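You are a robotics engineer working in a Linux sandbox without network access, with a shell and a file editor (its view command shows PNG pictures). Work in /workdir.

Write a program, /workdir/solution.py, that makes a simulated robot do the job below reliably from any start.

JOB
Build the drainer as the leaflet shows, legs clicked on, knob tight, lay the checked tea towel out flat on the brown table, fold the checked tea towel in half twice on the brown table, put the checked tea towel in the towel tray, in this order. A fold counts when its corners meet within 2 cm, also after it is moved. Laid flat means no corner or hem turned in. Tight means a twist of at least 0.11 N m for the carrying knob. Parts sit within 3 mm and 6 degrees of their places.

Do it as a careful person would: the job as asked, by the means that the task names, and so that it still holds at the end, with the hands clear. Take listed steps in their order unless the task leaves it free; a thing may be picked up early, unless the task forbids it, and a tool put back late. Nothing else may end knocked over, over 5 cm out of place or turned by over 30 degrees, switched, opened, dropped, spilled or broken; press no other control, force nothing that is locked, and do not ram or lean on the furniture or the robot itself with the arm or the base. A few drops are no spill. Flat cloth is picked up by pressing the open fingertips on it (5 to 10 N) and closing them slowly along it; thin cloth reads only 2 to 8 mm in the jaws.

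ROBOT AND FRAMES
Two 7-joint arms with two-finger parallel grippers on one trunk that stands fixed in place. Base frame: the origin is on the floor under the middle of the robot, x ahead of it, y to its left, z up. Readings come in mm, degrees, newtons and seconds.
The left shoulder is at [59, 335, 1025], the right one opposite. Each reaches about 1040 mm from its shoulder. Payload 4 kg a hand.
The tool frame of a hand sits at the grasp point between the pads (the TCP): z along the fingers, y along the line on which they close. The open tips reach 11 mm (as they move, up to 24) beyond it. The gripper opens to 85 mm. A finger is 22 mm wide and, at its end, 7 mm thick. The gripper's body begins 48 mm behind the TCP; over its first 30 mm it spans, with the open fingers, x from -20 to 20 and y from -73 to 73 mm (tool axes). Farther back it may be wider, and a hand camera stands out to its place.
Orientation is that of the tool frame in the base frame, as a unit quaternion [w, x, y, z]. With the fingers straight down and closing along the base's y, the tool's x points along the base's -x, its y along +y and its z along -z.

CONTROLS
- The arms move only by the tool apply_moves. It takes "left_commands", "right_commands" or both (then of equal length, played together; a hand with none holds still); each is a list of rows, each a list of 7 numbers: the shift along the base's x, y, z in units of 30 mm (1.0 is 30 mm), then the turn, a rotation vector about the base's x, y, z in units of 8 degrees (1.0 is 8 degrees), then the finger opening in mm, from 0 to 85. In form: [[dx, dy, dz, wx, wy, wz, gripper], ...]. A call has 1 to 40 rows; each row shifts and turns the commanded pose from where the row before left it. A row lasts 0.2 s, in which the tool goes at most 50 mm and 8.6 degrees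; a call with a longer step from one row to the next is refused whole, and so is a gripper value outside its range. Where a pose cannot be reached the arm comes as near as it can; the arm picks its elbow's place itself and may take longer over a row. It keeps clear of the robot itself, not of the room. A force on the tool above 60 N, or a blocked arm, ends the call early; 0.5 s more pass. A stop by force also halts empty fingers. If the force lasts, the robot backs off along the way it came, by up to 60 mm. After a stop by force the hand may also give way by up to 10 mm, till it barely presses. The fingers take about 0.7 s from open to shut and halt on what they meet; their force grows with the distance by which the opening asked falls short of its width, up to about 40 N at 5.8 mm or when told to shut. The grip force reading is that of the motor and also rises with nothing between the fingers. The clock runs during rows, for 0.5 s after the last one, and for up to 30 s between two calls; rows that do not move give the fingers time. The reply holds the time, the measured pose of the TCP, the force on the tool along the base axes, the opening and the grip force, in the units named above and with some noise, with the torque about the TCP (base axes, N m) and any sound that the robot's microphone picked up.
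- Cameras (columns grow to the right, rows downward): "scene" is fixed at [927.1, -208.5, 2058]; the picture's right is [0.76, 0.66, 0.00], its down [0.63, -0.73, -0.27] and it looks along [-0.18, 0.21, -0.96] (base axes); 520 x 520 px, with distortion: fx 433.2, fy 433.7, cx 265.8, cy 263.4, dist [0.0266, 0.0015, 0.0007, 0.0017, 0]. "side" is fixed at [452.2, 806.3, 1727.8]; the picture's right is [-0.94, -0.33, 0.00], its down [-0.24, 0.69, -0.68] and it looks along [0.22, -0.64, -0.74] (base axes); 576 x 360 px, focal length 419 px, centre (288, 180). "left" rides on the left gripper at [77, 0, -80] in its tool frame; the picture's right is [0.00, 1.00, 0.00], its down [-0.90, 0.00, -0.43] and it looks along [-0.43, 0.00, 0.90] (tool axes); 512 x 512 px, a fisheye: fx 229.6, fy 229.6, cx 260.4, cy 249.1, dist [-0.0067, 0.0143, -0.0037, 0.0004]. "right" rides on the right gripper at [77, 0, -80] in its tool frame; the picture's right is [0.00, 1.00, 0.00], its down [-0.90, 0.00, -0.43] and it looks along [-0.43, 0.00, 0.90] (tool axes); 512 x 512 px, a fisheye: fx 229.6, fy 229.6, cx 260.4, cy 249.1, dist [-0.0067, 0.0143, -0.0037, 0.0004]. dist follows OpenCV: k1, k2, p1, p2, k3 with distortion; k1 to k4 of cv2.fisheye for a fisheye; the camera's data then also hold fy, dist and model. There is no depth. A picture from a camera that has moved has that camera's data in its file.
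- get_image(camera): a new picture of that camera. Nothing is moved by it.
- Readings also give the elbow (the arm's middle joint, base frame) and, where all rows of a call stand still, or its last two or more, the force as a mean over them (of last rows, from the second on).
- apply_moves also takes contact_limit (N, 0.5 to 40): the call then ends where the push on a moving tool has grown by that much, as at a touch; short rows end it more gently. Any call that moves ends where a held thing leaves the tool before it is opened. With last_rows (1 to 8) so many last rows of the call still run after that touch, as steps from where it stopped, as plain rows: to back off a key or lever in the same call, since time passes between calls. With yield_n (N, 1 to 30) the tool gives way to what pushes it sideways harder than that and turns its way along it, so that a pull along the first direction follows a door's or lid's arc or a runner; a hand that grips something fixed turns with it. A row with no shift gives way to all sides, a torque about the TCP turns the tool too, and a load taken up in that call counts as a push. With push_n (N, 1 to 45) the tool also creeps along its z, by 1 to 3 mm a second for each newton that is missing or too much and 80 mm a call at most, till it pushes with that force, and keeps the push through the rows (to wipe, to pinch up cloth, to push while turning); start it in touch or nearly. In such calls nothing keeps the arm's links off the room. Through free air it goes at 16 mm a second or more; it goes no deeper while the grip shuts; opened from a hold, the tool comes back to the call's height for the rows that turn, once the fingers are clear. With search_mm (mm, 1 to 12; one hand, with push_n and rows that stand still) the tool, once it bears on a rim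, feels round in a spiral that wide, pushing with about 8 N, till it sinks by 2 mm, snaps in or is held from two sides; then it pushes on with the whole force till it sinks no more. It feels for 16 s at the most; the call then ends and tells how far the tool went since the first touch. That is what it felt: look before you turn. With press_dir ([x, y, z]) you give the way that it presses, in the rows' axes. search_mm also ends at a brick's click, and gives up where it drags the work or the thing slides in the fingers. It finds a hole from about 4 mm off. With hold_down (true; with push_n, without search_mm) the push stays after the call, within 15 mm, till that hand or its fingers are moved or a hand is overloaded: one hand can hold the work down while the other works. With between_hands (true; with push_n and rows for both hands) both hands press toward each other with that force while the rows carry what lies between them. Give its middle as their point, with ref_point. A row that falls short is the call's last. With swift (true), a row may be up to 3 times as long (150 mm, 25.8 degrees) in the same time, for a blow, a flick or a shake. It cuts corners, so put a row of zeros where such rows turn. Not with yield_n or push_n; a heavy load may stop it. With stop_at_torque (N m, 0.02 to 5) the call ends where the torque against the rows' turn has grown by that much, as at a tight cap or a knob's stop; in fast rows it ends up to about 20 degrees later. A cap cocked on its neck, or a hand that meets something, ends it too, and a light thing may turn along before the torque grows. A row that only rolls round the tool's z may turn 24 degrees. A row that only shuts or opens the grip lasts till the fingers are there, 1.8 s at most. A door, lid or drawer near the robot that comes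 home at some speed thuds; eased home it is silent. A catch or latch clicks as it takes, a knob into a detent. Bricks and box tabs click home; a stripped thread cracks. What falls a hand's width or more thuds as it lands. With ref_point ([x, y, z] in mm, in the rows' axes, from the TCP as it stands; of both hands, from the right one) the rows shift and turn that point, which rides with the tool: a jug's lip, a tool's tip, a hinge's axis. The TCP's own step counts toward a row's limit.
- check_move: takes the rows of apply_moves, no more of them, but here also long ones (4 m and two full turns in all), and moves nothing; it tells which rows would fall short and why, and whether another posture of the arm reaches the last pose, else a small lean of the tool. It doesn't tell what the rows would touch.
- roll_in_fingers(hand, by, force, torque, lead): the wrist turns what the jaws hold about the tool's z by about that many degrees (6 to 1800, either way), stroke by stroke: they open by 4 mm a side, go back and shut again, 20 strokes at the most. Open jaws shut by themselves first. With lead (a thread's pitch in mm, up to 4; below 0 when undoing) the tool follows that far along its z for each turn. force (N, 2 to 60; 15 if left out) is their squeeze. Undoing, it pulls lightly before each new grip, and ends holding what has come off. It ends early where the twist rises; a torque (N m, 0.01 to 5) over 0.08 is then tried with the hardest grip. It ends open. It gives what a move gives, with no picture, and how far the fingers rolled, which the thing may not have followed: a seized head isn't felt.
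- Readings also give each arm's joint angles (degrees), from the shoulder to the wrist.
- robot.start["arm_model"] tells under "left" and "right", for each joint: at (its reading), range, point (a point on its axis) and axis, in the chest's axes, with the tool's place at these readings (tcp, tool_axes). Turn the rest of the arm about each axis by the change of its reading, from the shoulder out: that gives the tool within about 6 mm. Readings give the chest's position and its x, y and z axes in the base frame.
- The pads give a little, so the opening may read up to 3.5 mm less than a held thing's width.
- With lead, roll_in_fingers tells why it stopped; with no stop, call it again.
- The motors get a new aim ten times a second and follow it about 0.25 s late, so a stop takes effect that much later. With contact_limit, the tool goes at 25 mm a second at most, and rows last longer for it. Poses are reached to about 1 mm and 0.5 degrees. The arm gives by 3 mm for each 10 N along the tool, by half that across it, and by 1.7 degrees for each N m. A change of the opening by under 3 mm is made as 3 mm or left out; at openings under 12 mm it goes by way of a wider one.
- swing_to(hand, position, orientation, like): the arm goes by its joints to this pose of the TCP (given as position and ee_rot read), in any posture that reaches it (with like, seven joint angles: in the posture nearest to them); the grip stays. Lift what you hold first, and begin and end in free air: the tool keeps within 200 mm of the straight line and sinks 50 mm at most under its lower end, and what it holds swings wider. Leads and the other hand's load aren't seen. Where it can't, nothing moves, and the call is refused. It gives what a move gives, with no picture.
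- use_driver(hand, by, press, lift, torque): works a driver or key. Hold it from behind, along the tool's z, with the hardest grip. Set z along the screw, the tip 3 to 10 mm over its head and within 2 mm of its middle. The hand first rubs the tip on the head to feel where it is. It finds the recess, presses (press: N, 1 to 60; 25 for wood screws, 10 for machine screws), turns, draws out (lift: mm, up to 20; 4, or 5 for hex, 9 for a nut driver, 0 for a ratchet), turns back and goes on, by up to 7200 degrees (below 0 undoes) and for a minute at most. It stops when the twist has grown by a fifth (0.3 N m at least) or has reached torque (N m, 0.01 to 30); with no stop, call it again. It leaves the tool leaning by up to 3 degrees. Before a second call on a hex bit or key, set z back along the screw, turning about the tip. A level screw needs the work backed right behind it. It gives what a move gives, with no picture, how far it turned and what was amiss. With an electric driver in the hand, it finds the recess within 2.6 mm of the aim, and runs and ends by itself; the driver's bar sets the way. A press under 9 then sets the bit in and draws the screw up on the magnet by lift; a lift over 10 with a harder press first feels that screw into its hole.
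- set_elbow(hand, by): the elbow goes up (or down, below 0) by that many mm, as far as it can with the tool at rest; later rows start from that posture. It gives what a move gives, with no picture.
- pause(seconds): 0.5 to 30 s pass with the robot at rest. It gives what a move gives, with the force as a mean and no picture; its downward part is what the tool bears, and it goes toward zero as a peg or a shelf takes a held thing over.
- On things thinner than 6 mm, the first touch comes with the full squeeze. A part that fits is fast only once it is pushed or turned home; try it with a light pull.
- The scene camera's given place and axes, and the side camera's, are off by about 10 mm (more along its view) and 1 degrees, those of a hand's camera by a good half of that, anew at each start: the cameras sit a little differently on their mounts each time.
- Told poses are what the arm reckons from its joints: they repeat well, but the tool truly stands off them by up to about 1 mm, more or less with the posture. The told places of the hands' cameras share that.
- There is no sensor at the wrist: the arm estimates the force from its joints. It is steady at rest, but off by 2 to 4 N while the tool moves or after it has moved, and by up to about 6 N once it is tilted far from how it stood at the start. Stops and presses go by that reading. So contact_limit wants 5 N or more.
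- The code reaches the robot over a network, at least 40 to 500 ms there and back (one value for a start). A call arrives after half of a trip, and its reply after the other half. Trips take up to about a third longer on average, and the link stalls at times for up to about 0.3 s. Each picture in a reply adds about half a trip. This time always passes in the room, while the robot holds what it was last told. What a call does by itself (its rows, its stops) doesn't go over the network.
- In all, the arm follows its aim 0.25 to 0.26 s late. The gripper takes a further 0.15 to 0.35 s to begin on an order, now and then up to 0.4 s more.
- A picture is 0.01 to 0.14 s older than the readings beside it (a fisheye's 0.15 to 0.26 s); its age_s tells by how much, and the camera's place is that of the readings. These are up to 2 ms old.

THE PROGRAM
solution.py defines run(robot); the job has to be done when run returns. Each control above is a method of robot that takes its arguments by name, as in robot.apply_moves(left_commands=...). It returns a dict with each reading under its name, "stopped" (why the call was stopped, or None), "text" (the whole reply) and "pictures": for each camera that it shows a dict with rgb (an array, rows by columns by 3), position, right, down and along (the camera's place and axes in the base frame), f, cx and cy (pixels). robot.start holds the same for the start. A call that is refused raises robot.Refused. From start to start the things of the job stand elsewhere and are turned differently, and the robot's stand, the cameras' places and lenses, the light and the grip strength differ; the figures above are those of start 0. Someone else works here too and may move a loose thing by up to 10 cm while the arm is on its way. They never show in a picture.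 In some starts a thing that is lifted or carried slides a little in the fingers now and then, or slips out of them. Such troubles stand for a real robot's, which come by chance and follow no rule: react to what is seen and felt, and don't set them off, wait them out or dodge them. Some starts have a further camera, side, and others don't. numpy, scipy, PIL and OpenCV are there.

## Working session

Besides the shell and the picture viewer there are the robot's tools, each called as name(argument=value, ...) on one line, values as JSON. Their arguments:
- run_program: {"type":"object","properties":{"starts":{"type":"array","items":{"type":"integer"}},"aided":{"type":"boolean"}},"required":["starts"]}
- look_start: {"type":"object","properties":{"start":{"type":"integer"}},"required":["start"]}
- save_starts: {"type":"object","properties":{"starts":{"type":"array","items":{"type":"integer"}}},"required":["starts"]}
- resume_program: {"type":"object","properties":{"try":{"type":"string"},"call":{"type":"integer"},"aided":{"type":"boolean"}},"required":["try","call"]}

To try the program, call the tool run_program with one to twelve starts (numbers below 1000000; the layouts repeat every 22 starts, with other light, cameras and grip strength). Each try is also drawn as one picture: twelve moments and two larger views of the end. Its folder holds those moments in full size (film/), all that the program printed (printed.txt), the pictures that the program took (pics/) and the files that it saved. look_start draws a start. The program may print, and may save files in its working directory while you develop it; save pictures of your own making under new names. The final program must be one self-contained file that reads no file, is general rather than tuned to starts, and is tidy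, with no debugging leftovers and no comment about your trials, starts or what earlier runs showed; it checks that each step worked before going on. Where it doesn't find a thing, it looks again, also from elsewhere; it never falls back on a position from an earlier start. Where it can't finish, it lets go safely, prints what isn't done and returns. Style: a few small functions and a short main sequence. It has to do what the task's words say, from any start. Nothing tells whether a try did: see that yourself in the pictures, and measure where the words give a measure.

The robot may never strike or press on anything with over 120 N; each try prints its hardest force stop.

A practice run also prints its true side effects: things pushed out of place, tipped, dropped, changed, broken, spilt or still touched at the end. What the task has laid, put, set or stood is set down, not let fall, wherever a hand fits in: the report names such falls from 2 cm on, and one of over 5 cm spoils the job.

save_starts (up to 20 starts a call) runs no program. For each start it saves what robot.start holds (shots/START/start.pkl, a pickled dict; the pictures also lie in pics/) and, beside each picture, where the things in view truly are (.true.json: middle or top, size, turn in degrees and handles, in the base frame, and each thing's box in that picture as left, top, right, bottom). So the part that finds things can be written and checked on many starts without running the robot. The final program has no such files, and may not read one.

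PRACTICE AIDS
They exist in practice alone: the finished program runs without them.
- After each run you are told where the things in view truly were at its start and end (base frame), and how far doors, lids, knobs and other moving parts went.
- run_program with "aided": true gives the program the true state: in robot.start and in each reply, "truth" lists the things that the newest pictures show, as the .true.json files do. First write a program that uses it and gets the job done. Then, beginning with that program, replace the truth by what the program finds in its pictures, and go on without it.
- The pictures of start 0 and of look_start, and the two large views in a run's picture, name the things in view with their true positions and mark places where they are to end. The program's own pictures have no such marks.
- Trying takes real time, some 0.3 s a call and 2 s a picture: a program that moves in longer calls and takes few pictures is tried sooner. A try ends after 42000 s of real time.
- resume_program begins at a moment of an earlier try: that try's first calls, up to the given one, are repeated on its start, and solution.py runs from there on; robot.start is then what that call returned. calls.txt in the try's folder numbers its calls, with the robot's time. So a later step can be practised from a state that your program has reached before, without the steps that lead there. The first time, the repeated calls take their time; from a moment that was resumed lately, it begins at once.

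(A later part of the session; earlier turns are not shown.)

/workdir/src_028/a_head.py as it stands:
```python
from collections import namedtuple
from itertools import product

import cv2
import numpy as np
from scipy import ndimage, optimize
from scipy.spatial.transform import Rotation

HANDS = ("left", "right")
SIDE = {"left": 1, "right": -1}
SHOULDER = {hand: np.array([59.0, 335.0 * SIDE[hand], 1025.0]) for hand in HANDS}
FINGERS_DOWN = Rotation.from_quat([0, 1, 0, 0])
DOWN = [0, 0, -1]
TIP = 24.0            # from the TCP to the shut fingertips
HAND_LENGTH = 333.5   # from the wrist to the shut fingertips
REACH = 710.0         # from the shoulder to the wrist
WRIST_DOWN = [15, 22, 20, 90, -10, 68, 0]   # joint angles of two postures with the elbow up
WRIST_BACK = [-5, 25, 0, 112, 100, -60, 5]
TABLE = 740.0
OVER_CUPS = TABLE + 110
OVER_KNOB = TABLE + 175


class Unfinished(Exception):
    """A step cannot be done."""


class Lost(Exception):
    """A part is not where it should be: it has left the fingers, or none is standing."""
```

```bash
cd /workdir && ls src dev && wc -l src/*.py && cat mk.sh && cat src/f_cloth.py
```

```text
dev:
base0.py
cam.py
clear.py
cloth0.py
ctrace.py
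dbg.py
dtrace.py
exp1.py
exp10.py
exp11.py
exp12.py
exp13.py
exp2.py
exp3.py
exp4.py
exp5.py
exp6.py
exp7.py
exp8.py
exp9.py
fake.py
kin.py
mont.py
trace.py

src:
a_head.py
b_motion.py
c_camera.py
d_sight.py
e_parts.py
f_cloth.py
z_main.py
   34 src/a_head.py
  165 src/b_motion.py
   53 src/c_camera.py
  243 src/d_sight.py
  597 src/e_parts.py
  507 src/f_cloth.py
   29 src/z_main.py
 1628 total
cd /workdir; cat src/[a-z]_*.py "$@" > solution.py; python3 -m py_compile solution.py && wc -l solution.py


# ---------------------------------------------------------------- seeing the towel
# A cover marks the spots of the table's plan that the towel lies on.

TOWEL = np.array([512.0, 369.0])
PACKET = np.array([251.0, 184.0])
HALF_SPAN = 66.0   # from the middle of the folded towel's end to each hand that holds it
OVERLAP = 5.0      # the upper layers creep back by about this much when the folded towel is laid down again
LAY_AWAY = [(-45, 410, 10), (-45, 300, 10), (0, 210, 10), (220, 70, 15), (345, 20, 24), (378, 8, 24)]   # for carry_between
LAY_NEAR = [(400, 430, 55), (380, 380, 52), (360, 340, 48), (100, 90, 25), (5, 14, 20)]
DRAG_NEAR = [(400, 430, 55), (380, 380, 52), (300, 340, 42), (100, 130, 25), (5, 35, 15), (-65, 10, 0)]
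LANDING = [(93, 105, 58), (43, 58, 62)]   # for carry_end
PLAN = grid((440, -600), (1100, 600), TABLE, 2)
SPOTS = PLAN[..., :2]
TABLE_EDGE = Slab("table's edge", "wood", lambda eye: pieces(np.linspace((0, 150, 0), (0, -150, 0), 21)), *[None] * 4)
Layout = namedtuple("Layout", "edge lane free tray drainer")


def lay_of_the_land(arms, drainer):
    """The table's near edge, the middle of the lane between tray and drainer, where a hand has room, and those two."""
    park(arms, "left")
    tray = calibrate(arms, "right", TRAY)
    right = placed(tray, [(x, TRAY.size[1] / 2, 0) for x in np.array([-0.5, 0.5]) * TRAY.size[0]])[:, 1].max()
    left = placed(drainer, np.array(PEGS) * 82 / 68)[:, 1].min()
    lane = min((left + right) / 2, right + 300)
    for y in (0, -60, 60):
        arms.move({"right": view_pose("right", lane + y)})
        edge, share = fit(arms.picture("right"), TABLE_EDGE, [500, lane + y, TABLE, 0, 0, 0], [0], (14, 5, 2))
        if share > 0.4:
            free = beside(drainer, PLAN, 68) & (np.abs(outside(tray, PLAN)) > 30)
            return Layout(edge[0], lane, free & (SPOTS[..., 0] > edge[0] + 12) & (SPOTS[..., 0] < 895), tray, drainer)
    raise Unfinished("the table's edge is not to be found")


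def outside(tray, points):
    """How far points lie outside the tray's rim."""
    return (np.abs((points - tray[:3]) @ stance(tray))[..., :2] - np.divide(TRAY.size, 2)).max(-1)


def view_pose(hand, y, x=555.0):
    return pose_of(hand, (x, y), TABLE + 256, 0, (10, 0))


def overhead(arms, hand):
    return in_reach(hand, raised(arms.aim[hand], OVER_KNOB + 10))


def park_pose(hand):
    return view_pose(hand, 400 * SIDE[hand], 520)


def ready_pose(hand):
    return end_grip(hand, (530, 0, 0), 0, 260, 50, 130)


def park(arms, hand):
    """Take a hand out of the way, its wrist bent down."""
    if arms.reply[hand + "_joint angles"][5] < -20:
        arms.move({hand: [raised(arms.aim[hand], TABLE + 220), ready_pose(hand)]}, 85)
        arms.lift_elbow(hand)
        arms.swing(hand, park_pose(hand), WRIST_DOWN)
    arms.move({hand: [overhead(arms, hand), park_pose(hand)]}, 85)


def cover_seen(arms, hands, y, height):
    """The towel's cover as the first hand sees it left of `y`, and the last one right of it."""
    pics = [arms.picture(hand) for hand in hands]
    red, white = (np.where(SPOTS[..., 1] > y, *(sample(p, p[tint], PLAN + [0, 0, height]) for p in (pics[0], pics[-1]))) > least
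                  for tint, least in (("red", 0.3), ("white", 0.45)))
    body = cv2.morphologyEx(cv2.morphologyEx(np.uint8(red), cv2.MORPH_OPEN, disc(1)), cv2.MORPH_CLOSE, disc(7))
    body = cv2.morphologyEx(body | white & cv2.dilate(body, disc(4)), cv2.MORPH_CLOSE, disc(3))
    labels = ndimage.label(ndimage.binary_fill_holes(body))[0]
    return labels == 1 + np.bincount(labels.ravel(), minlength=2)[1:].argmax()


def survey(arms, views, height=2):
    """The towel's cover; `views` gives the y from which each hand looks."""
    for x in (555, 680, 500):
        arms.move({h: [overhead(arms, h), view_pose(h, y, x)] for h, y in views.items()}, 85)
        cover = cover_seen(arms, views, np.mean(list(views.values())), height)
        if cover.sum() > 1500:
            return cover
    raise Unfinished("the towel is not to be found")


def survey_lane(arms, layout):
    return survey(arms, {hand: layout.lane + 150 * SIDE[hand] for hand in HANDS})


def heading_of(cover):
    """The bearing across the cover's longer side."""
    _, sides, angle = cv2.minAreaRect(SPOTS[cover].astype(np.float32))
    return wrap(angle + 90 * (sides[0] > sides[1]), 180)


def corners_of(cover, heading):
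    """Far left, near left, near right and far right, as seen along `heading`."""
    points = SPOTS[cover]
    return np.array([points[np.argmax(points @ unit(heading + turn))] for turn in (45, 135, -135, -45)])


def share_of(cover, size):
    return 4 * cover.sum() / np.prod(size)


def bluntness(cover):
    """The largest share of a disc round a corner that the towel covers: about 0.3 if no corner is turned in."""
    return max(cover[np.linalg.norm(SPOTS - corner, axis=-1) < 28].mean() for corner in corners_of(cover, heading_of(cover)))


def is_rectangle(cover, size, slack):
    """Whether the cover is a full rectangle with sides within `slack` of this size."""
    corners = corners_of(cover, heading_of(cover))
    excess = np.linalg.norm(corners - np.roll(corners, 1, axis=0), axis=1) - np.tile(size, 2)
    return np.abs(excess).max() < slack and share_of(cover, size) > 1 - slack / size[1]


def is_flat(cover, slack):
    """Whether the towel shows its whole size, with sharp corners."""
    return is_rectangle(cover, TOWEL, slack) and bluntness(cover) < 0.348


# ---------------------------------------------------------------- handling cloth

def on_table(hand, xy, heading, lean=0.0):
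    """The pose, leaning no more than it has to, in which the shut fingertips touch the table."""
    towards = heading + 180 * (unit(heading) @ (xy - SHOULDER[hand][:2]) < 0)
    pose = pose_of(hand, xy, TABLE, heading, lean * unit(towards), towards)
    return shifted(pose, z=11 * np.sin(np.radians(np.linalg.norm(pose[4:]))))


def touch_down(arms, poses, opening):
    poses = {hand: shifted(pose, z=3 - tip_loss(opening)) for hand, pose in poses.items()}
    arms.move({h: [raised(arms.aim[h], TABLE + 60), shifted(p, z=70), shifted(p, z=22)] for h, p in poses.items()}, opening)
    arms.move(poses, step=5, contact_limit=8)


def lift(arms, hands, height=70):
    arms.move({hand: [shifted(arms.aim[hand], z=15), shifted(arms.aim[hand], z=height)] for hand in hands}, step=30)


def let_go(arms, hands, opening):
    arms.fingers(hands, [opening])
    lift(arms, hands)


def gripping(arms):
    return [hand for hand in HANDS if arms.opening[hand] == 0 and arms.width(hand) > 0.25]


def tighten(arms):
    """Fingers that have halted on the cloth with little force are told anew to shut."""
    for _ in range(2):
        slack = [hand for hand in gripping(arms) if arms.reply[hand + "_finger_force"] < 20]
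        if slack:
            arms.fingers(slack, [3.2, 0])


def gather(arms, poses, opening, force):
    """Press the open fingertips on the cloth, shut them slowly along it and lift a little."""
    touch_down(arms, poses, opening)
    closing = np.linspace(opening, 0, 4 + int(opening / 12))
    arms.fingers(poses, [opening] * 2 + [*closing, 0], push_n=force, press_dir=DOWN)
    arms.move({hand: shifted(arms.aim[hand], z=20) for hand in poses}, step=10)
    tighten(arms)


def put_back(arms, hands, opening):
    """Let go of cloth that has only just been lifted."""
    if hands:
        arms.move({hand: shifted(arms.aim[hand], z=-15) for hand in hands})
        let_go(arms, hands, opening)


def pinch(arms, poses, middle, opening, tuck=0.0):
    """Take hold of one layer with each hand, or let go with all. A hand that misses or takes a wad tries again,
    wider and nearer the middle; if it is the only one, beyond a `tuck` that may lie under its corner."""
    between = np.mean(list(poses.values()), axis=0)
    for wider, thickest in ((0, 3.0), (8, 4.2), (16, 30)):
        gather(arms, poses, opening + wider, 8)
        poses = {hand: pose for hand, pose in poses.items() if not 1.3 < arms.width(hand) < thickest}
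        if not poses:
            return True
        put_back(arms, poses, opening + wider + 8)
        along, tuck = (tuck, 0) if len(poses) == 1 else (0, tuck)
        for hand, pose in poses.items():
            step = 8 * unit(bearing(middle - pose[:2])) + along * unit(bearing(between - pose))
            poses[hand] = in_reach(hand, shifted(pose, *step), bearing(pose[4:]))
    put_back(arms, gripping(arms), 40)
    return False


def press_and_slide(arms, paths, opening):
    """Move the cloth, with all its layers, under the fingertips; the paths have one pose per row."""
    touch_down(arms, {hand: path[0] for hand, path in paths.items()}, opening)
    arms.play({hand: [(arms.aim[hand] + pose - path[0], opening) for pose in [path[0]] * 2 + [*path, path[-1]]]
               for hand, path in paths.items()}, push_n=10, press_dir=DOWN)
    lift(arms, paths)


def string_out(arms, layout):
    """Put the towel back in the lane with whichever hand still has it."""
    holding = gripping(arms)
    if len(holding) == 2:
        arms.fingers(["left"], [40])
    for hand in holding[-1:]:
        park(arms, HANDS[hand == "left"])
        start = arms.aim[hand][0] - layout.edge, (arms.aim[hand][1] - layout.lane) * SIDE[hand], 400, 15
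        way = [start, (start[0], -40, 400, 15), (290, -60, 400, 40), (250, 170, 15, 12)]
        arms.move({hand: [pose_of(hand, (layout.edge + x, layout.lane + y * SIDE[hand]), TABLE + z, 0, (lean, 0))
                          for x, y, z, lean in way]}, step=30)
        let_go(arms, [hand], 40)


def carry_between(arms, layout, headings, way, width):
    """Take the towel, `width` between the hands, along rows of x from the table's edge, height and lean."""
    paths = {h: [pose_of(h, (layout.edge + x, layout.lane + SIDE[h] * width / 2), TABLE + z, headings[h], (lean, 0))
                 for x, z, lean in way] for h in HANDS}
    arms.move(paths, step=30)
    tighten(arms)
    return len(gripping(arms)) == 2


def apart(arms):
    return np.linalg.norm(arms.aim["left"][:2] - arms.aim["right"][:2])


def spread(arms, width, **options):
    arms.move({hand: shifted(arms.aim[hand], y=SIDE[hand] * (width - apart(arms)) / 2) for hand in HANDS}, **options)
    return apart(arms)


def stretch(arms, least):
    """Draw the hands apart until the cloth is taut, which a second pull confirms; gives the width to hold it at."""
    spread(arms, max(least, apart(arms) + 12), step=12)
    width = spread(arms, TOWEL[0], step=5, contact_limit=5)
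    while width < TOWEL[0] - 100 and spread(arms, TOWEL[0], step=5, contact_limit=5) > width + 12:
        width = apart(arms)
    return width - 6


# ---------------------------------------------------------------- laying the towel out

def best_spot(hand, cover, layout, merit, heading, margin=11):
    """The spot of most merit where both fingertips, closing across `heading`, are well on the cloth."""
    depth, across = 2 * ndimage.distance_transform_edt(cover), 10 * unit(heading + 90)
    fits = np.minimum(*(ndimage.shift(depth, s * across, order=1) for s in (1, -1))) >= margin
    fits &= layout.free & (np.linalg.norm(SPOTS - SHOULDER[hand][:2], axis=-1) < 890)
    if not fits.any():
        raise Unfinished("the towel lies where it cannot be pinched")
    return SPOTS[fits][np.argmax(merit[fits])]


def facing(hand, xy, wanted):
    """The heading nearest to the wanted one in which the hand reaches a spot without leaning far."""
    outward = bearing(xy - SHOULDER[hand][:2])
    return next((h for h in np.linspace(wanted, outward, 10) if -20 < on_table(hand, xy, h)[4:] @ unit(h) < 35), outward)


def take_hold(arms, layout, cover, poses, opening, tuck=0.0):
    """Pinch with both hands; where they would be in each other's way, one pinches first and leans aside."""
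    middle, distance = SPOTS[cover].mean(0), np.linalg.norm(poses["left"][:2] - poses["right"][:2])
    if distance > 220:
        return pinch(arms, poses, middle, opening, np.clip(tuck, 0, distance - 220))
    first, second = HANDS if beside(layout.drainer, shifted(poses["left"], y=150), 50) else HANDS[::-1]
    park(arms, second)
    if not pinch(arms, {first: poses[first]}, middle, 32):
        return False
    arms.move({first: np.r_[shifted(arms.aim[first], y=SIDE[first] * max(10, 135 - distance))[:5], -35 * SIDE[first]]})
    return pinch(arms, {second: poses[second]}, middle, opening)


def open_heap(arms, layout, cover):
    """Take a heap by its left tip and by the hem at its middle, untwist what is between and lay it down."""
    heading = heading_of(cover)
    along, depth = SPOTS @ unit(heading + 90), SPOTS @ unit(heading)
    middle = (along[cover].min() + along[cover].max()) / 2
    tip = best_spot("left", cover, layout, along - depth, heading - 15, 7)
    hem = best_spot("right", cover, layout, -depth - 3 * np.abs(along - middle), heading, 8)
    poses = {"left": on_table("left", tip, heading - 15, 20), "right": on_table("right", hem, heading + 45, 12)}
    if take_hold(arms, layout, cover, poses, 36):
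        draw_over_table(arms, layout, {"left": 0, "right": 135}, LAY_NEAR, 320)


def lay_by_hem(arms, layout, cover, ahead, side):
    """Take the two corners that are far (side 1) or near (side -1) as seen along `ahead`, and lay the towel down."""
    poses, headings = {}, {}
    for hand in HANDS:
        merit = SPOTS @ (SIDE[hand] * unit(ahead + 90) + side * unit(ahead))
        heading = facing(hand, best_spot(hand, cover, layout, merit, ahead), ahead)
        poses[hand] = on_table(hand, best_spot(hand, cover, layout, merit, heading), heading, 12)
        headings[hand] = heading - ahead
    course = LAY_AWAY if side > 0 else DRAG_NEAR if share_of(cover, TOWEL) > 0.85 else LAY_NEAR
    hem = np.subtract(*corners_of(cover, ahead)[[0, 3] if side > 0 else [1, 2]])
    tuck = (TOWEL[0] - np.linalg.norm(hem)) * (share_of(cover, TOWEL) > 0.6)
    if take_hold(arms, layout, cover, poses, 32, tuck):
        draw_over_table(arms, layout, headings, course, apart(arms))


def draw_over_table(arms, layout, headings, course, span):
    """Hang the towel up taut and lay it down, the held hem leading: away over the table's edge, or towards the robot."""
    away = course is LAY_AWAY
    arms.move({hand: shifted(arms.aim[hand], y=SIDE[hand] * 30 * (apart(arms) < 170), z=60) for hand in HANDS})
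    if len(gripping(arms)) < 2:
        arms.move({hand: shifted(arms.aim[hand], z=-60) for hand in HANDS})
        return put_back(arms, HANDS, 40)
    if not carry_between(arms, layout, headings, [(140, 410, 20) if away else (260, 410, 35)], np.clip(span - 25, 185, 300)):
        return
    width = stretch(arms, span - 30)
    hang, *way = course
    if len(gripping(arms)) < 2 or not carry_between(arms, layout, headings, [hang], width):
        return
    arms.fingers(HANDS, [0] * 2)
    if carry_between(arms, layout, headings, way, width) and away:
        arms.fingers(HANDS, [0] * 2, push_n=7, press_dir=DOWN)
        arms.play({h: [(shifted(arms.aim[h], y=SIDE[h] * 20 * share), 44 * share) for share in (0.2, 0.4, 0.6, 0.8, 1, 1)]
                   for h in HANDS}, push_n=7, press_dir=DOWN)
    let_go(arms, HANDS, 44 if away else 30)


def fetch(arms, layout, cover):
    """Pinch, with the nearer hand, a towel that has come to lie outside the lane."""
    middle = SPOTS[cover].mean(0)
    hand = HANDS[int(middle[1] < layout.lane)]
    heading = bearing(middle - SHOULDER[hand][:2])
    spot = best_spot(hand, cover, layout, -np.linalg.norm(SPOTS - middle, axis=-1), heading)
    park(arms, HANDS[hand == "left"])
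    pinch(arms, {hand: shifted(on_table(hand, spot, heading), z=5)}, middle, 40)


def lies_crosswise(cover):
    """Whether the towel's longer side clearly runs away from the robot."""
    deep, wide = (np.ptp(SPOTS[cover] @ unit(wrap(heading_of(cover), 90) + turn)) for turn in (0, 90))
    return deep > min(1.25 * wide, max(wide, TOWEL[1] + 20))


def lay_flat(arms, layout, heaped):
    """Lay the towel by its near and its far hem in turn, or by a side hem to turn it, until it is flat; gives its cover."""
    side = -1
    for attempt in range(30):
        cover = survey_lane(arms, layout)
        heading, stray = heading_of(cover), np.mean(layout.free[cover] & (outside(layout.tray, PLAN[cover]) > 0)) < 0.55
        if is_flat(cover, 13 + attempt ** 2 / 30) and abs(heading) < 30 and SPOTS[cover][:, 0].min() > layout.edge - 8:
            return cover
        heaped = heaped and attempt < 3 and abs(heading) < 45 and share_of(cover, TOWEL) < 0.24
        side = -1 if heaped or lies_crosswise(cover) else side
        if stray:
            fetch(arms, layout, cover)
        elif heaped:
            open_heap(arms, layout, cover)
        else:
            lay_by_hem(arms, layout, cover, heading if lies_crosswise(cover) else wrap(heading, 90), side)
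        string_out(arms, layout)
        side = -1 if stray else -side
    raise Unfinished("the towel does not come to lie flat")


# ---------------------------------------------------------------- folding the towel

def fold_lengthwise(arms, layout, cover):
    """Lift the flat towel by the ends of its long middle line and draw it back over the table's edge."""
    far_left, near_left, near_right, far_right = corners_of(cover, heading_of(cover))
    ends = {"left": (far_left + near_left) / 2, "right": (far_right + near_right) / 2}
    middle = (ends["left"] + ends["right"]) / 2
    inward = {hand: bearing(middle - end) for hand, end in ends.items()}
    poses = {hand: on_table(hand, ends[hand] + 13 * unit(inward[hand]), inward[hand]) for hand in HANDS}
    way = [(180, 110, 0), (120, 220, 0), (-40, 220, 0), (-40, 90, 0), (20, 45, 0), (190, 20, 0), (205, 10, 0)]
    if pinch(arms, poses, middle, 36) and carry_between(arms, layout, {h: -90 * SIDE[h] for h in HANDS}, way, apart(arms)):
        let_go(arms, HANDS, 16)
    string_out(arms, layout)


def turn_strip(arms, layout, cover):
    """Swing the strip a quarter round under the shut fingertips, so that its left end comes near the table's edge."""
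    heading = heading_of(cover)
    start, goal = corners_of(cover, heading).mean(0), np.array([layout.edge + TOWEL[0] / 2 + 18, layout.lane - 30])

    def pose(hand, out, lean, towards, share):
        middle = start + (goal - start) * [np.sin(share * np.pi / 2), share ** 3]
        pose = pose_of(hand, middle + out * unit((heading - 90) * (1 - share)), TABLE, towards + 90 * share - 45,
                       lean * (0.3 + 0.7 * share) * unit(towards))
        return shifted(pose, z=13 * np.sin(np.radians(np.hypot(*pose[4:]))))

    press_and_slide(arms, {hand: [pose(hand, *role, share) for share in np.linspace(0, 1, 37)]
                           for hand, *role in (("left", -180, 25, -30), ("right", 165, 42, 20))}, 0.0)


def near_hem(cover):
    """The middle of a folded towel's near end, reckoned from its open right side, and the bearing across that end."""
    heading = wrap(heading_of(cover), 90)
    ahead, aside = (SPOTS[cover] @ unit(heading + turn) for turn in (0, 90))
    middle = np.percentile(aside[ahead < ahead.min() + 60], 3) + 0.47 * PACKET[1]
    offsets = np.arange(-70, 71, 10)
    slope, end = np.polyfit(offsets, [ahead[np.abs(aside - middle - k) < 3].min(initial=ahead.min() + 40) for k in offsets], 1)
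    return np.r_[end * unit(heading) + middle * unit(heading + 90), heading - np.degrees(slope)]


def jut_out(arms, layout, height):
    """Slide the folded towel until its near end juts squarely over the table's edge; gives that end."""
    park(arms, "left")
    aimed = False
    for _ in range(6):
        hem = near_hem(survey(arms, {"right": layout.lane - 50}, height))
        if aimed and hem[0] < layout.edge - 14:
            break
        aimed = hem[0] > layout.edge + 3 and abs(hem[2]) < 12
        goal, inside = (-28, 62) if aimed else (30, 200)
        goal = np.array([layout.edge + goal, np.clip(hem[1], layout.lane - 55, layout.lane - 5), 0])
        way = np.linspace(hem, goal, min(36, 4 + int(np.abs((hem - goal) * (1, 1, 2)).max() / 7)))
        press_and_slide(arms, {"right": [shifted(on_table("right", h[:2] + inside * unit(h[2]), h[2]), z=height) for h in way]}, 85)
    return hem


def end_grip(hand, line, ahead, z, pitch, half_span=HALF_SPAN):
    """The pose of a hand that comes from the side and behind, with its jaws on the two faces of a hem along this line."""
    tip = placed(np.r_[line[:2], TABLE, line[2], 0, 0], [ahead, SIDE[hand] * half_span, z])
    turn = Rotation.from_euler("ZYZ", [line[2], pitch, -51 * SIDE[hand]], degrees=True)
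    return posed(tip, turn * turn_of([0, 0, 0, 90 * SIDE[hand], 90, 0]), 70 * SIDE[hand])


def carry_end(arms, line, way, step=30):
    """Take the held end along rows of distance ahead of a line, height and pitch."""
    arms.move({hand: [end_grip(hand, line, *row) for row in way] for hand in HANDS}, step=step)
    tighten(arms)


def take_end(arms, layout, height):
    """Take the folded towel by both near corners, with all its layers, and lift them; gives the fingertips' line and the bite."""
    for _ in range(3):
        hem = jut_out(arms, layout, height)
        line = np.array([layout.edge - 6, hem[1], 0])
        way = [(15, 90, 40, HALF_SPAN + 66), (-6, -8, 15, HALF_SPAN + 60), (0, -8, 15)]
        for hand in HANDS:
            park(arms, hand)
            arms.swing(hand, ready_pose(hand), WRIST_BACK)
        arms.move({hand: [end_grip(hand, line, *row) for row in way] for hand in HANDS}, 70)
        arms.play({hand: [(end_grip(hand, line, 0, min(height, 34 - 0.6 * w), 15), w) for w in (60, 50, 40, 25, 10, 0, 0)]
                   for hand in HANDS})
        tighten(arms)
        if len(gripping(arms)) == 2:
            carry_end(arms, line, [(2, 25, 25), (20, 110, 45), (20, 280, 50)])
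            return line, np.clip(line - hem, (10, 0, -4), (25, 0, 4))
        arms.fingers(HANDS, [70])
        arms.move({hand: [end_grip(hand, line, *row) for row in way[::-1]] for hand in HANDS})
        park(arms, "right")
    raise Unfinished("the folded towel's end cannot be gripped")


def lay_end(arms, line, z):
    """Lay the held end down with the fingertips on a line, and let go; False if a hand had lost it."""
    carry_end(arms, line, [(0, z, 65)], 10)
    held = len(gripping(arms)) == 2
    let_go(arms, HANDS, 26)
    for hand in HANDS:
        park(arms, hand)
    return held


def fold_across(arms, layout):
    """Hang the strip up by one end, draw its lower half on to the table and lay the held end back on the other."""
    edge, bite = take_end(arms, layout, 4)
    carry_end(arms, edge, [(-40, 525, 50), (-40, 400, 50)])
    carry_end(arms, edge, [(5, 290, 55), (150, 250, 55), (370, 250, 55), (285, 250, 55), (175, 140, 57)], 25)
    cover = cover_seen(arms, HANDS[::-1], edge[1], 3) & (SPOTS[..., 0] < edge[0] + 130)
    seen = cover.sum() > 500
    line = (near_hem(cover) if seen else edge + [50, 0, 0]) + bite - [OVERLAP, 0, 0]
    for row in LANDING:
        for hand in HANDS:
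            arms.lift_elbow(hand)
        carry_end(arms, line, [row], 15)
    return lay_end(arms, line, 15) and seen


def fold_twice(arms, layout, cover, slack):
    """Fold the flat towel in half twice; False if a fold does not come out even."""
    fold_lengthwise(arms, layout, cover)
    cover = survey_lane(arms, layout)
    if not is_rectangle(cover, TOWEL / [1, 2], slack):
        return False
    turn_strip(arms, layout, cover)
    return fold_across(arms, layout) and is_rectangle(survey(arms, {"right": layout.lane - 50}, 6), PACKET, slack)


# ---------------------------------------------------------------- putting the towel away

def put_in_tray(arms, layout, slack):
    """Hang the folded towel over the tray's far end and lay it in; False if it does not come to lie there."""
    tray = locate(arms, "right", TRAY, layout.tray, OVER_KNOB + 60, 45.0)
    line = np.r_[placed(tray, [14 - TOWEL[0] / 4, 0, 0])[:2], tray[3]] + take_end(arms, layout, 6)[1]
    carry_end(arms, line, [(103, 310, 25), (211, 300, 15)])
    carry_end(arms, line, [(208, 240, 15), (163, 180, 25), (33, 55, 62)], 20)
    if not lay_end(arms, line, 26):
        return False
    tray = locate(arms, "right", TRAY, tray, OVER_KNOB + 60, 45.0)
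    cover = survey(arms, {"right": tray[1]}, 10)
    return outside(tray, PLAN[cover]).max() < 5 and is_rectangle(cover, PACKET, slack)


def finish_towel(arms, drainer):
    layout = lay_of_the_land(arms, drainer)
    for attempt in range(4):
        cover = lay_flat(arms, layout, attempt == 0)
        slack = 15 + 2 * attempt
        if fold_twice(arms, layout, cover, slack) and put_in_tray(arms, layout, slack):
            return
    raise Unfinished("the towel does not come to lie evenly folded in the tray")
```

```bash
cd /workdir && cat src/a_head.py src/b_motion.py src/c_camera.py src/z_main.py
```

```text
from collections import namedtuple
from contextlib import suppress
from itertools import product

import cv2
import numpy as np
from scipy import ndimage, optimize
from scipy.spatial.transform import Rotation

HANDS = ("left", "right")
SIDE = {"left": 1, "right": -1}
SHOULDER = {hand: np.array([59.0, 335.0 * SIDE[hand], 1025.0]) for hand in HANDS}
FINGERS_DOWN = Rotation.from_quat([0, 1, 0, 0])
DOWN = [0, 0, -1]
TIP = 24.0            # from the TCP to the shut fingertips
HAND_LENGTH = 333.5   # from the wrist to the shut fingertips
REACH = 710.0         # from the shoulder to the wrist
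WRIST_DOWN = [15, 22, 20, 90, -10, 68, 0]   # joint angles of two postures with the elbow up
WRIST_BACK = [-5, 25, 0, 112, 100, -60, 5]
TABLE = 740.0
OVER_CUPS = TABLE + 110
OVER_KNOB = TABLE + 175


class Unfinished(Exception):
    """A step cannot be done."""


class Missing(Unfinished):
    """A part is not to be found, neither standing nor fallen."""


class Lost(Exception):
    """A part is not where it should be: it has left the fingers, or none is standing."""


# ---------------------------------------------------------------- motion
# A pose holds the place of the shut fingertips, the hand's yaw, and its lean:
# a level vector that points where the fingers point, as long as the angle.

def unit(degrees):
    return np.array([np.cos(np.radians(degrees)), np.sin(np.radians(degrees))])


def bearing(v):
    return np.degrees(np.arctan2(v[1], v[0]))


def wrap(degrees, period=360.0):
    return (degrees + period / 2) % period - period / 2


def leaning(lean):
    return Rotation.from_rotvec([lean[1], -lean[0], 0], degrees=True)


def turn_of(pose):
    return leaning(pose[4:6]) * Rotation.from_euler("z", pose[3], degrees=True) * FINGERS_DOWN


def posed(tip, turn, rough_yaw):
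    """The pose with this turn; its yaw is the one within half a turn of `rough_yaw`."""
    along = turn.apply([0, 0, 1])
    lean = unit(bearing(along)) * np.degrees(np.arccos(np.clip(-along[2], -1, 1)))
    yaw = bearing((leaning(lean).inv() * turn).apply([-1, 0, 0]))
    return np.array([*tip, rough_yaw + wrap(yaw - rough_yaw), *lean])


def tip_loss(width):
    """How much shorter the fingers are at this opening."""
    return np.interp(width, [16, 34, 52, 85], [0, 1, 3.7, 13])


def shifted(pose, x=0.0, y=0.0, z=0.0):
    return pose + np.array([x, y, z, 0, 0, 0])


def raised(pose, z):
    return shifted(pose, z=max(0.0, z - pose[2]))


def wrist_of(pose):
    return pose[:3] - turn_of(pose).apply([0, 0, HAND_LENGTH])


def reach_needed(hand, pose):
    return np.linalg.norm(wrist_of(pose) - SHOULDER[hand])


def in_reach(hand, pose, towards=None):
    """The pose, leaning on `towards` (or away from the shoulder) as far as it takes to reach it."""
    way = np.r_[0, 0, 0, 0, unit(bearing(pose[:2] - SHOULDER[hand][:2]) if towards is None else towards)]
    while reach_needed(hand, pose) > REACH and np.linalg.norm(pose[4:]) < 80:
        pose = pose + way
    return pose


def pose_of(hand, xy, z, heading=0.0, lean=(0.0, 0.0), towards=None):
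    """A pose in reach with the hand's camera on the side of `heading`."""
    return in_reach(hand, np.array([xy[0], xy[1], z, heading + 180 * SIDE[hand], *lean], float), towards)


class Arms:
    """Plays paths of poses on the two arms and keeps the newest readings."""

    def __init__(self, robot):
        self.robot = robot
        self.carried = None   # the width of the part in the left hand
        self.opening = {h: float(np.clip(robot.start[h + "_width"], 0, 85)) for h in HANDS}
        self.aim = {h: np.zeros(6) for h in HANDS}
        self.mount = {h: np.zeros(6) for h in HANDS}
        self.take_afresh(robot.start)

    def pose(self, hand):
        w, x, y, z = self.reply[hand + "_ee_rot"]
        turn = Rotation.from_quat([x, y, z, w])
        return posed(self.reply[hand + "_position"] + turn.apply([0, 0, TIP]), turn, self.aim[hand][3])

    def width(self, hand):
        return self.reply[hand + "_width"]

    def heard(self, sound):
        return any(line.startswith("heard") and sound in line for line in self.reply["text"].splitlines())

    def take(self, reply, exact=False):
        """Note a reply. After a plain move the aim is only nudged towards the noisy reading."""
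        self.reply = reply
        for hand in HANDS:
            error = self.pose(hand) - self.aim[hand]
            self.aim[hand] += error * (0.3 if exact and np.abs(error).max() < 2.5 else 1.0)

    def take_afresh(self, reply):
        """Note a reply after any turn of the hands, both pointing down; the joints tell which way round they are wound."""
        for hand in HANDS:
            forearm = np.array(reply[hand + "_position"][:2]) - reply[hand + "_elbow"][:2]
            self.aim[hand][3] = bearing(forearm) + SIDE[hand] * (180 - reply[hand + "_joint angles"][6])
        self.take(reply)

    def row(self, hand, pose, opening):
        before, after = turn_of(self.aim[hand]), turn_of(pose)
        shift = pose[:3] - self.aim[hand][:3] - after.apply([0, 0, TIP]) + before.apply([0, 0, TIP])
        turn = (after * before.inv()).as_rotvec(degrees=True)
        self.aim[hand], self.opening[hand] = np.array(pose, float), opening
        shift, turn = shift / max(1, np.linalg.norm(shift) / 49), turn / max(1, np.linalg.norm(turn) / 8.5)
        return [*map(float, shift / 30), *map(float, turn / 8), float(opening)]

    def play(self, tracks, **options):
        """Play one pose and opening per row for each hand; False if that was cut short."""
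        for first in range(0, len(next(iter(tracks.values()))), 40):
            yaws = {hand: self.aim[hand][3] for hand in tracks}
            commands = {hand + "_commands": [self.row(hand, *step) for step in track[first:first + 40]]
                        for hand, track in tracks.items()}
            reply = self.robot.apply_moves(**commands, **options)
            for hand in tracks if reply["stopped"] else ():
                self.aim[hand][3] = (self.aim[hand][3] + yaws[hand]) / 2
            self.take(reply, exact=not reply["stopped"] and "push_n" not in options)
            if self.carried and abs(self.width("left") - self.carried) > 4:
                self.carried = None
                raise Lost
            if reply["stopped"] or "out of reach" in reply["text"]:
                return False
        return True

    def move(self, paths, opening=None, step=45.0, turn=8.0, **options):
        """Move each hand in `paths` through its poses, the hands keeping pace with each other."""
        paths = {h: [self.aim[h], *np.atleast_2d(p)] for h, p in paths.items()}
        tracks = {h: [] for h in paths}
        for k in range(1, len(next(iter(paths.values())))):
            spans = [p[k] - p[k - 1] for p in paths.values()]
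            rows = max(max(np.linalg.norm(s[:3]) / step, np.linalg.norm(s[3:]) / turn) for s in spans)
            shares = np.linspace(0, 1, max(1, int(np.ceil(rows))) + 1)[1:]
            for (hand, path), span in zip(paths.items(), spans):
                width = self.opening[hand] if opening is None else opening
                tracks[hand] += [(path[k - 1] + s * span, width) for s in shares]
        return self.play(tracks, **options)

    def swing(self, hand, pose, posture):
        """Go to a pose in free air: by the joints, to the posture nearest to the given one, or else straight."""
        turn = turn_of(pose)
        try:
            reply = self.robot.swing_to(hand=hand, position=(pose[:3] - turn.apply([0, 0, TIP])).tolist(),
                                        orientation=np.roll(turn.as_quat(), 1).tolist(), like=posture)
        except self.robot.Refused:
            self.move({hand: pose})
        else:
            self.aim[hand] = pose.copy()
            self.take(reply)

    def lift_elbow(self, hand):
        self.take(self.robot.set_elbow(hand=hand, by=300), exact=True)

    def fingers(self, hands, openings, **options):
        """Stand still while the fingers go through these openings, one per row."""
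        return self.play({h: [(self.aim[h].copy(), w) for w in openings] for h in hands}, **options)

    def picture(self, hand):
        self.robot.pause(seconds=0.5)
        pic = remounted(self.robot.get_image(camera=hand)["pictures"][hand], self.mount[hand])
        return dict(pic, **tints(pic))


# ---------------------------------------------------------------- cameras

def project(pic, points):
    """Pixels (column, row) of points in the base frame, in a hand's fisheye picture."""
    local = (np.asarray(points, float) - pic["position"]) @ np.array([pic["right"], pic["down"], pic["along"]]).T
    radius = np.linalg.norm(local[..., :2], axis=-1, keepdims=True) + 1e-9
    angle = np.arctan2(radius, local[..., 2:])
    scale = angle * np.polyval([*pic["dist"][::-1], 1], angle ** 2) / radius
    return local[..., :2] * scale * [pic["f"], pic["fy"]] + [pic["cx"], pic["cy"]]


def remounted(pic, mount):
    """The picture with its camera shifted and turned in its own axes."""
    axes = np.array([pic["right"], pic["down"], pic["along"]])
    right, down, along = Rotation.from_rotvec(mount[3:], degrees=True).as_matrix().T @ axes
    return dict(pic, position=pic["position"] + mount[:3] @ axes, right=right, down=down, along=along)


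def read(image, pixels):
    return ndimage.map_coordinates(image, [pixels[..., 1], pixels[..., 0]], order=1, cval=np.nan)


def sample(pic, image, points):
    return read(image, project(pic, points))


def grid(low, high, z, grain):
    x, y = np.meshgrid(np.arange(low[0], high[0], grain), np.arange(low[1], high[1], grain), indexing="ij")
    return np.stack([x, y, np.full(x.shape, float(z))], -1)


def disc(radius):
    return cv2.getStructuringElement(cv2.MORPH_ELLIPSE, (2 * int(radius) + 1,) * 2)


def tints(pic):
    """Images that are about 1 on things of a colour and 0 on the table's wood; nan where the gripper may be."""
    rgb = cv2.GaussianBlur(pic["rgb"].astype(np.float32), (0, 0), 0.5) + 4
    warm, yellow = np.moveaxis(np.log(rgb[..., :2] / rgb[..., 1:]), -1, 0)
    wood = (abs(warm - 0.35) < 0.17) & (abs(yellow - 0.27) < 0.15) & (rgb[..., 0] > 60)
    r, g, b = np.moveaxis(rgb / np.median(rgb[wood], axis=0), -1, 0)
    green = np.clip(np.log(g / r) * 2 - 0.9, 0, 1) * (b < 1.35 * g)
    no_cup = 1 - cv2.dilate(cv2.morphologyEx(green, cv2.MORPH_CLOSE, disc(4)), disc(1))
    images = {"green": green, "light": (b - 1) / 1.5, "blue": np.minimum(1, np.log(b / g) / 0.7), "wood": 1 + np.log(r / b) / 0.6,
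              "yellow": np.clip(np.log(g / b) / 0.35, 0, 1) * np.clip(2 * g - 1, 0, 1),
              "pale": np.clip(np.log(b / r) / 0.35, 0, 1) * np.clip(2 * b - 2, 0, 1) * (1 - green),
              "dark": np.clip(np.minimum(0.6 - 0.92 * r + 0.32 * b + 0.9 * np.log(b / r), 2.2 - b), 0, 1) * no_cup,
              "red": np.log(r / g) - np.maximum(0, np.log(g / b)), "white": (g - 1) / 1.3 * (r > 1.1)}
    rows, columns = np.indices(r.shape) - np.reshape([pic["cy"], pic["cx"]], (2, 1, 1))
    hidden = (np.hypot(rows, columns) > 1.08 * pic["f"]) | (rows > 0.16 * pic["f"])
    return {name: np.where(hidden, np.nan, image) for name, image in images.items()}


# ---------------------------------------------------------------- the job

def clear_hands(arms):
    """Set down what a hand still holds, open both and take them out of the way."""
    arms.carried = None
    for hand in HANDS:
        if arms.opening[hand] == 0 and arms.width(hand) > 0.25:
            pose = arms.aim[hand]
            arms.move({hand: np.r_[max(pose[0], 560), pose[1], TABLE + 10, pose[3:]]}, contact_limit=7)
            arms.fingers([hand], [min(85, arms.width(hand) + 16)])
        arms.move({hand: overhead(arms, hand)})
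        park(arms, hand)


def run(robot):
    arms = Arms(robot)
    to_do = ["build the drainer", "lay the towel flat, fold it twice and put it in the tray"]
    try:
        for hand in HANDS:
            arms.swing(hand, park_pose(hand), WRIST_DOWN)
        drainer = build_drainer(arms)
        to_do.pop(0)
        finish_towel(arms, drainer)
        to_do.pop(0)
    except (Unfinished, robot.Refused) as trouble:
        print(f"Stopped, as {trouble}. Not done: {'; '.join(to_do)}.")
    clear_hands(arms)
```

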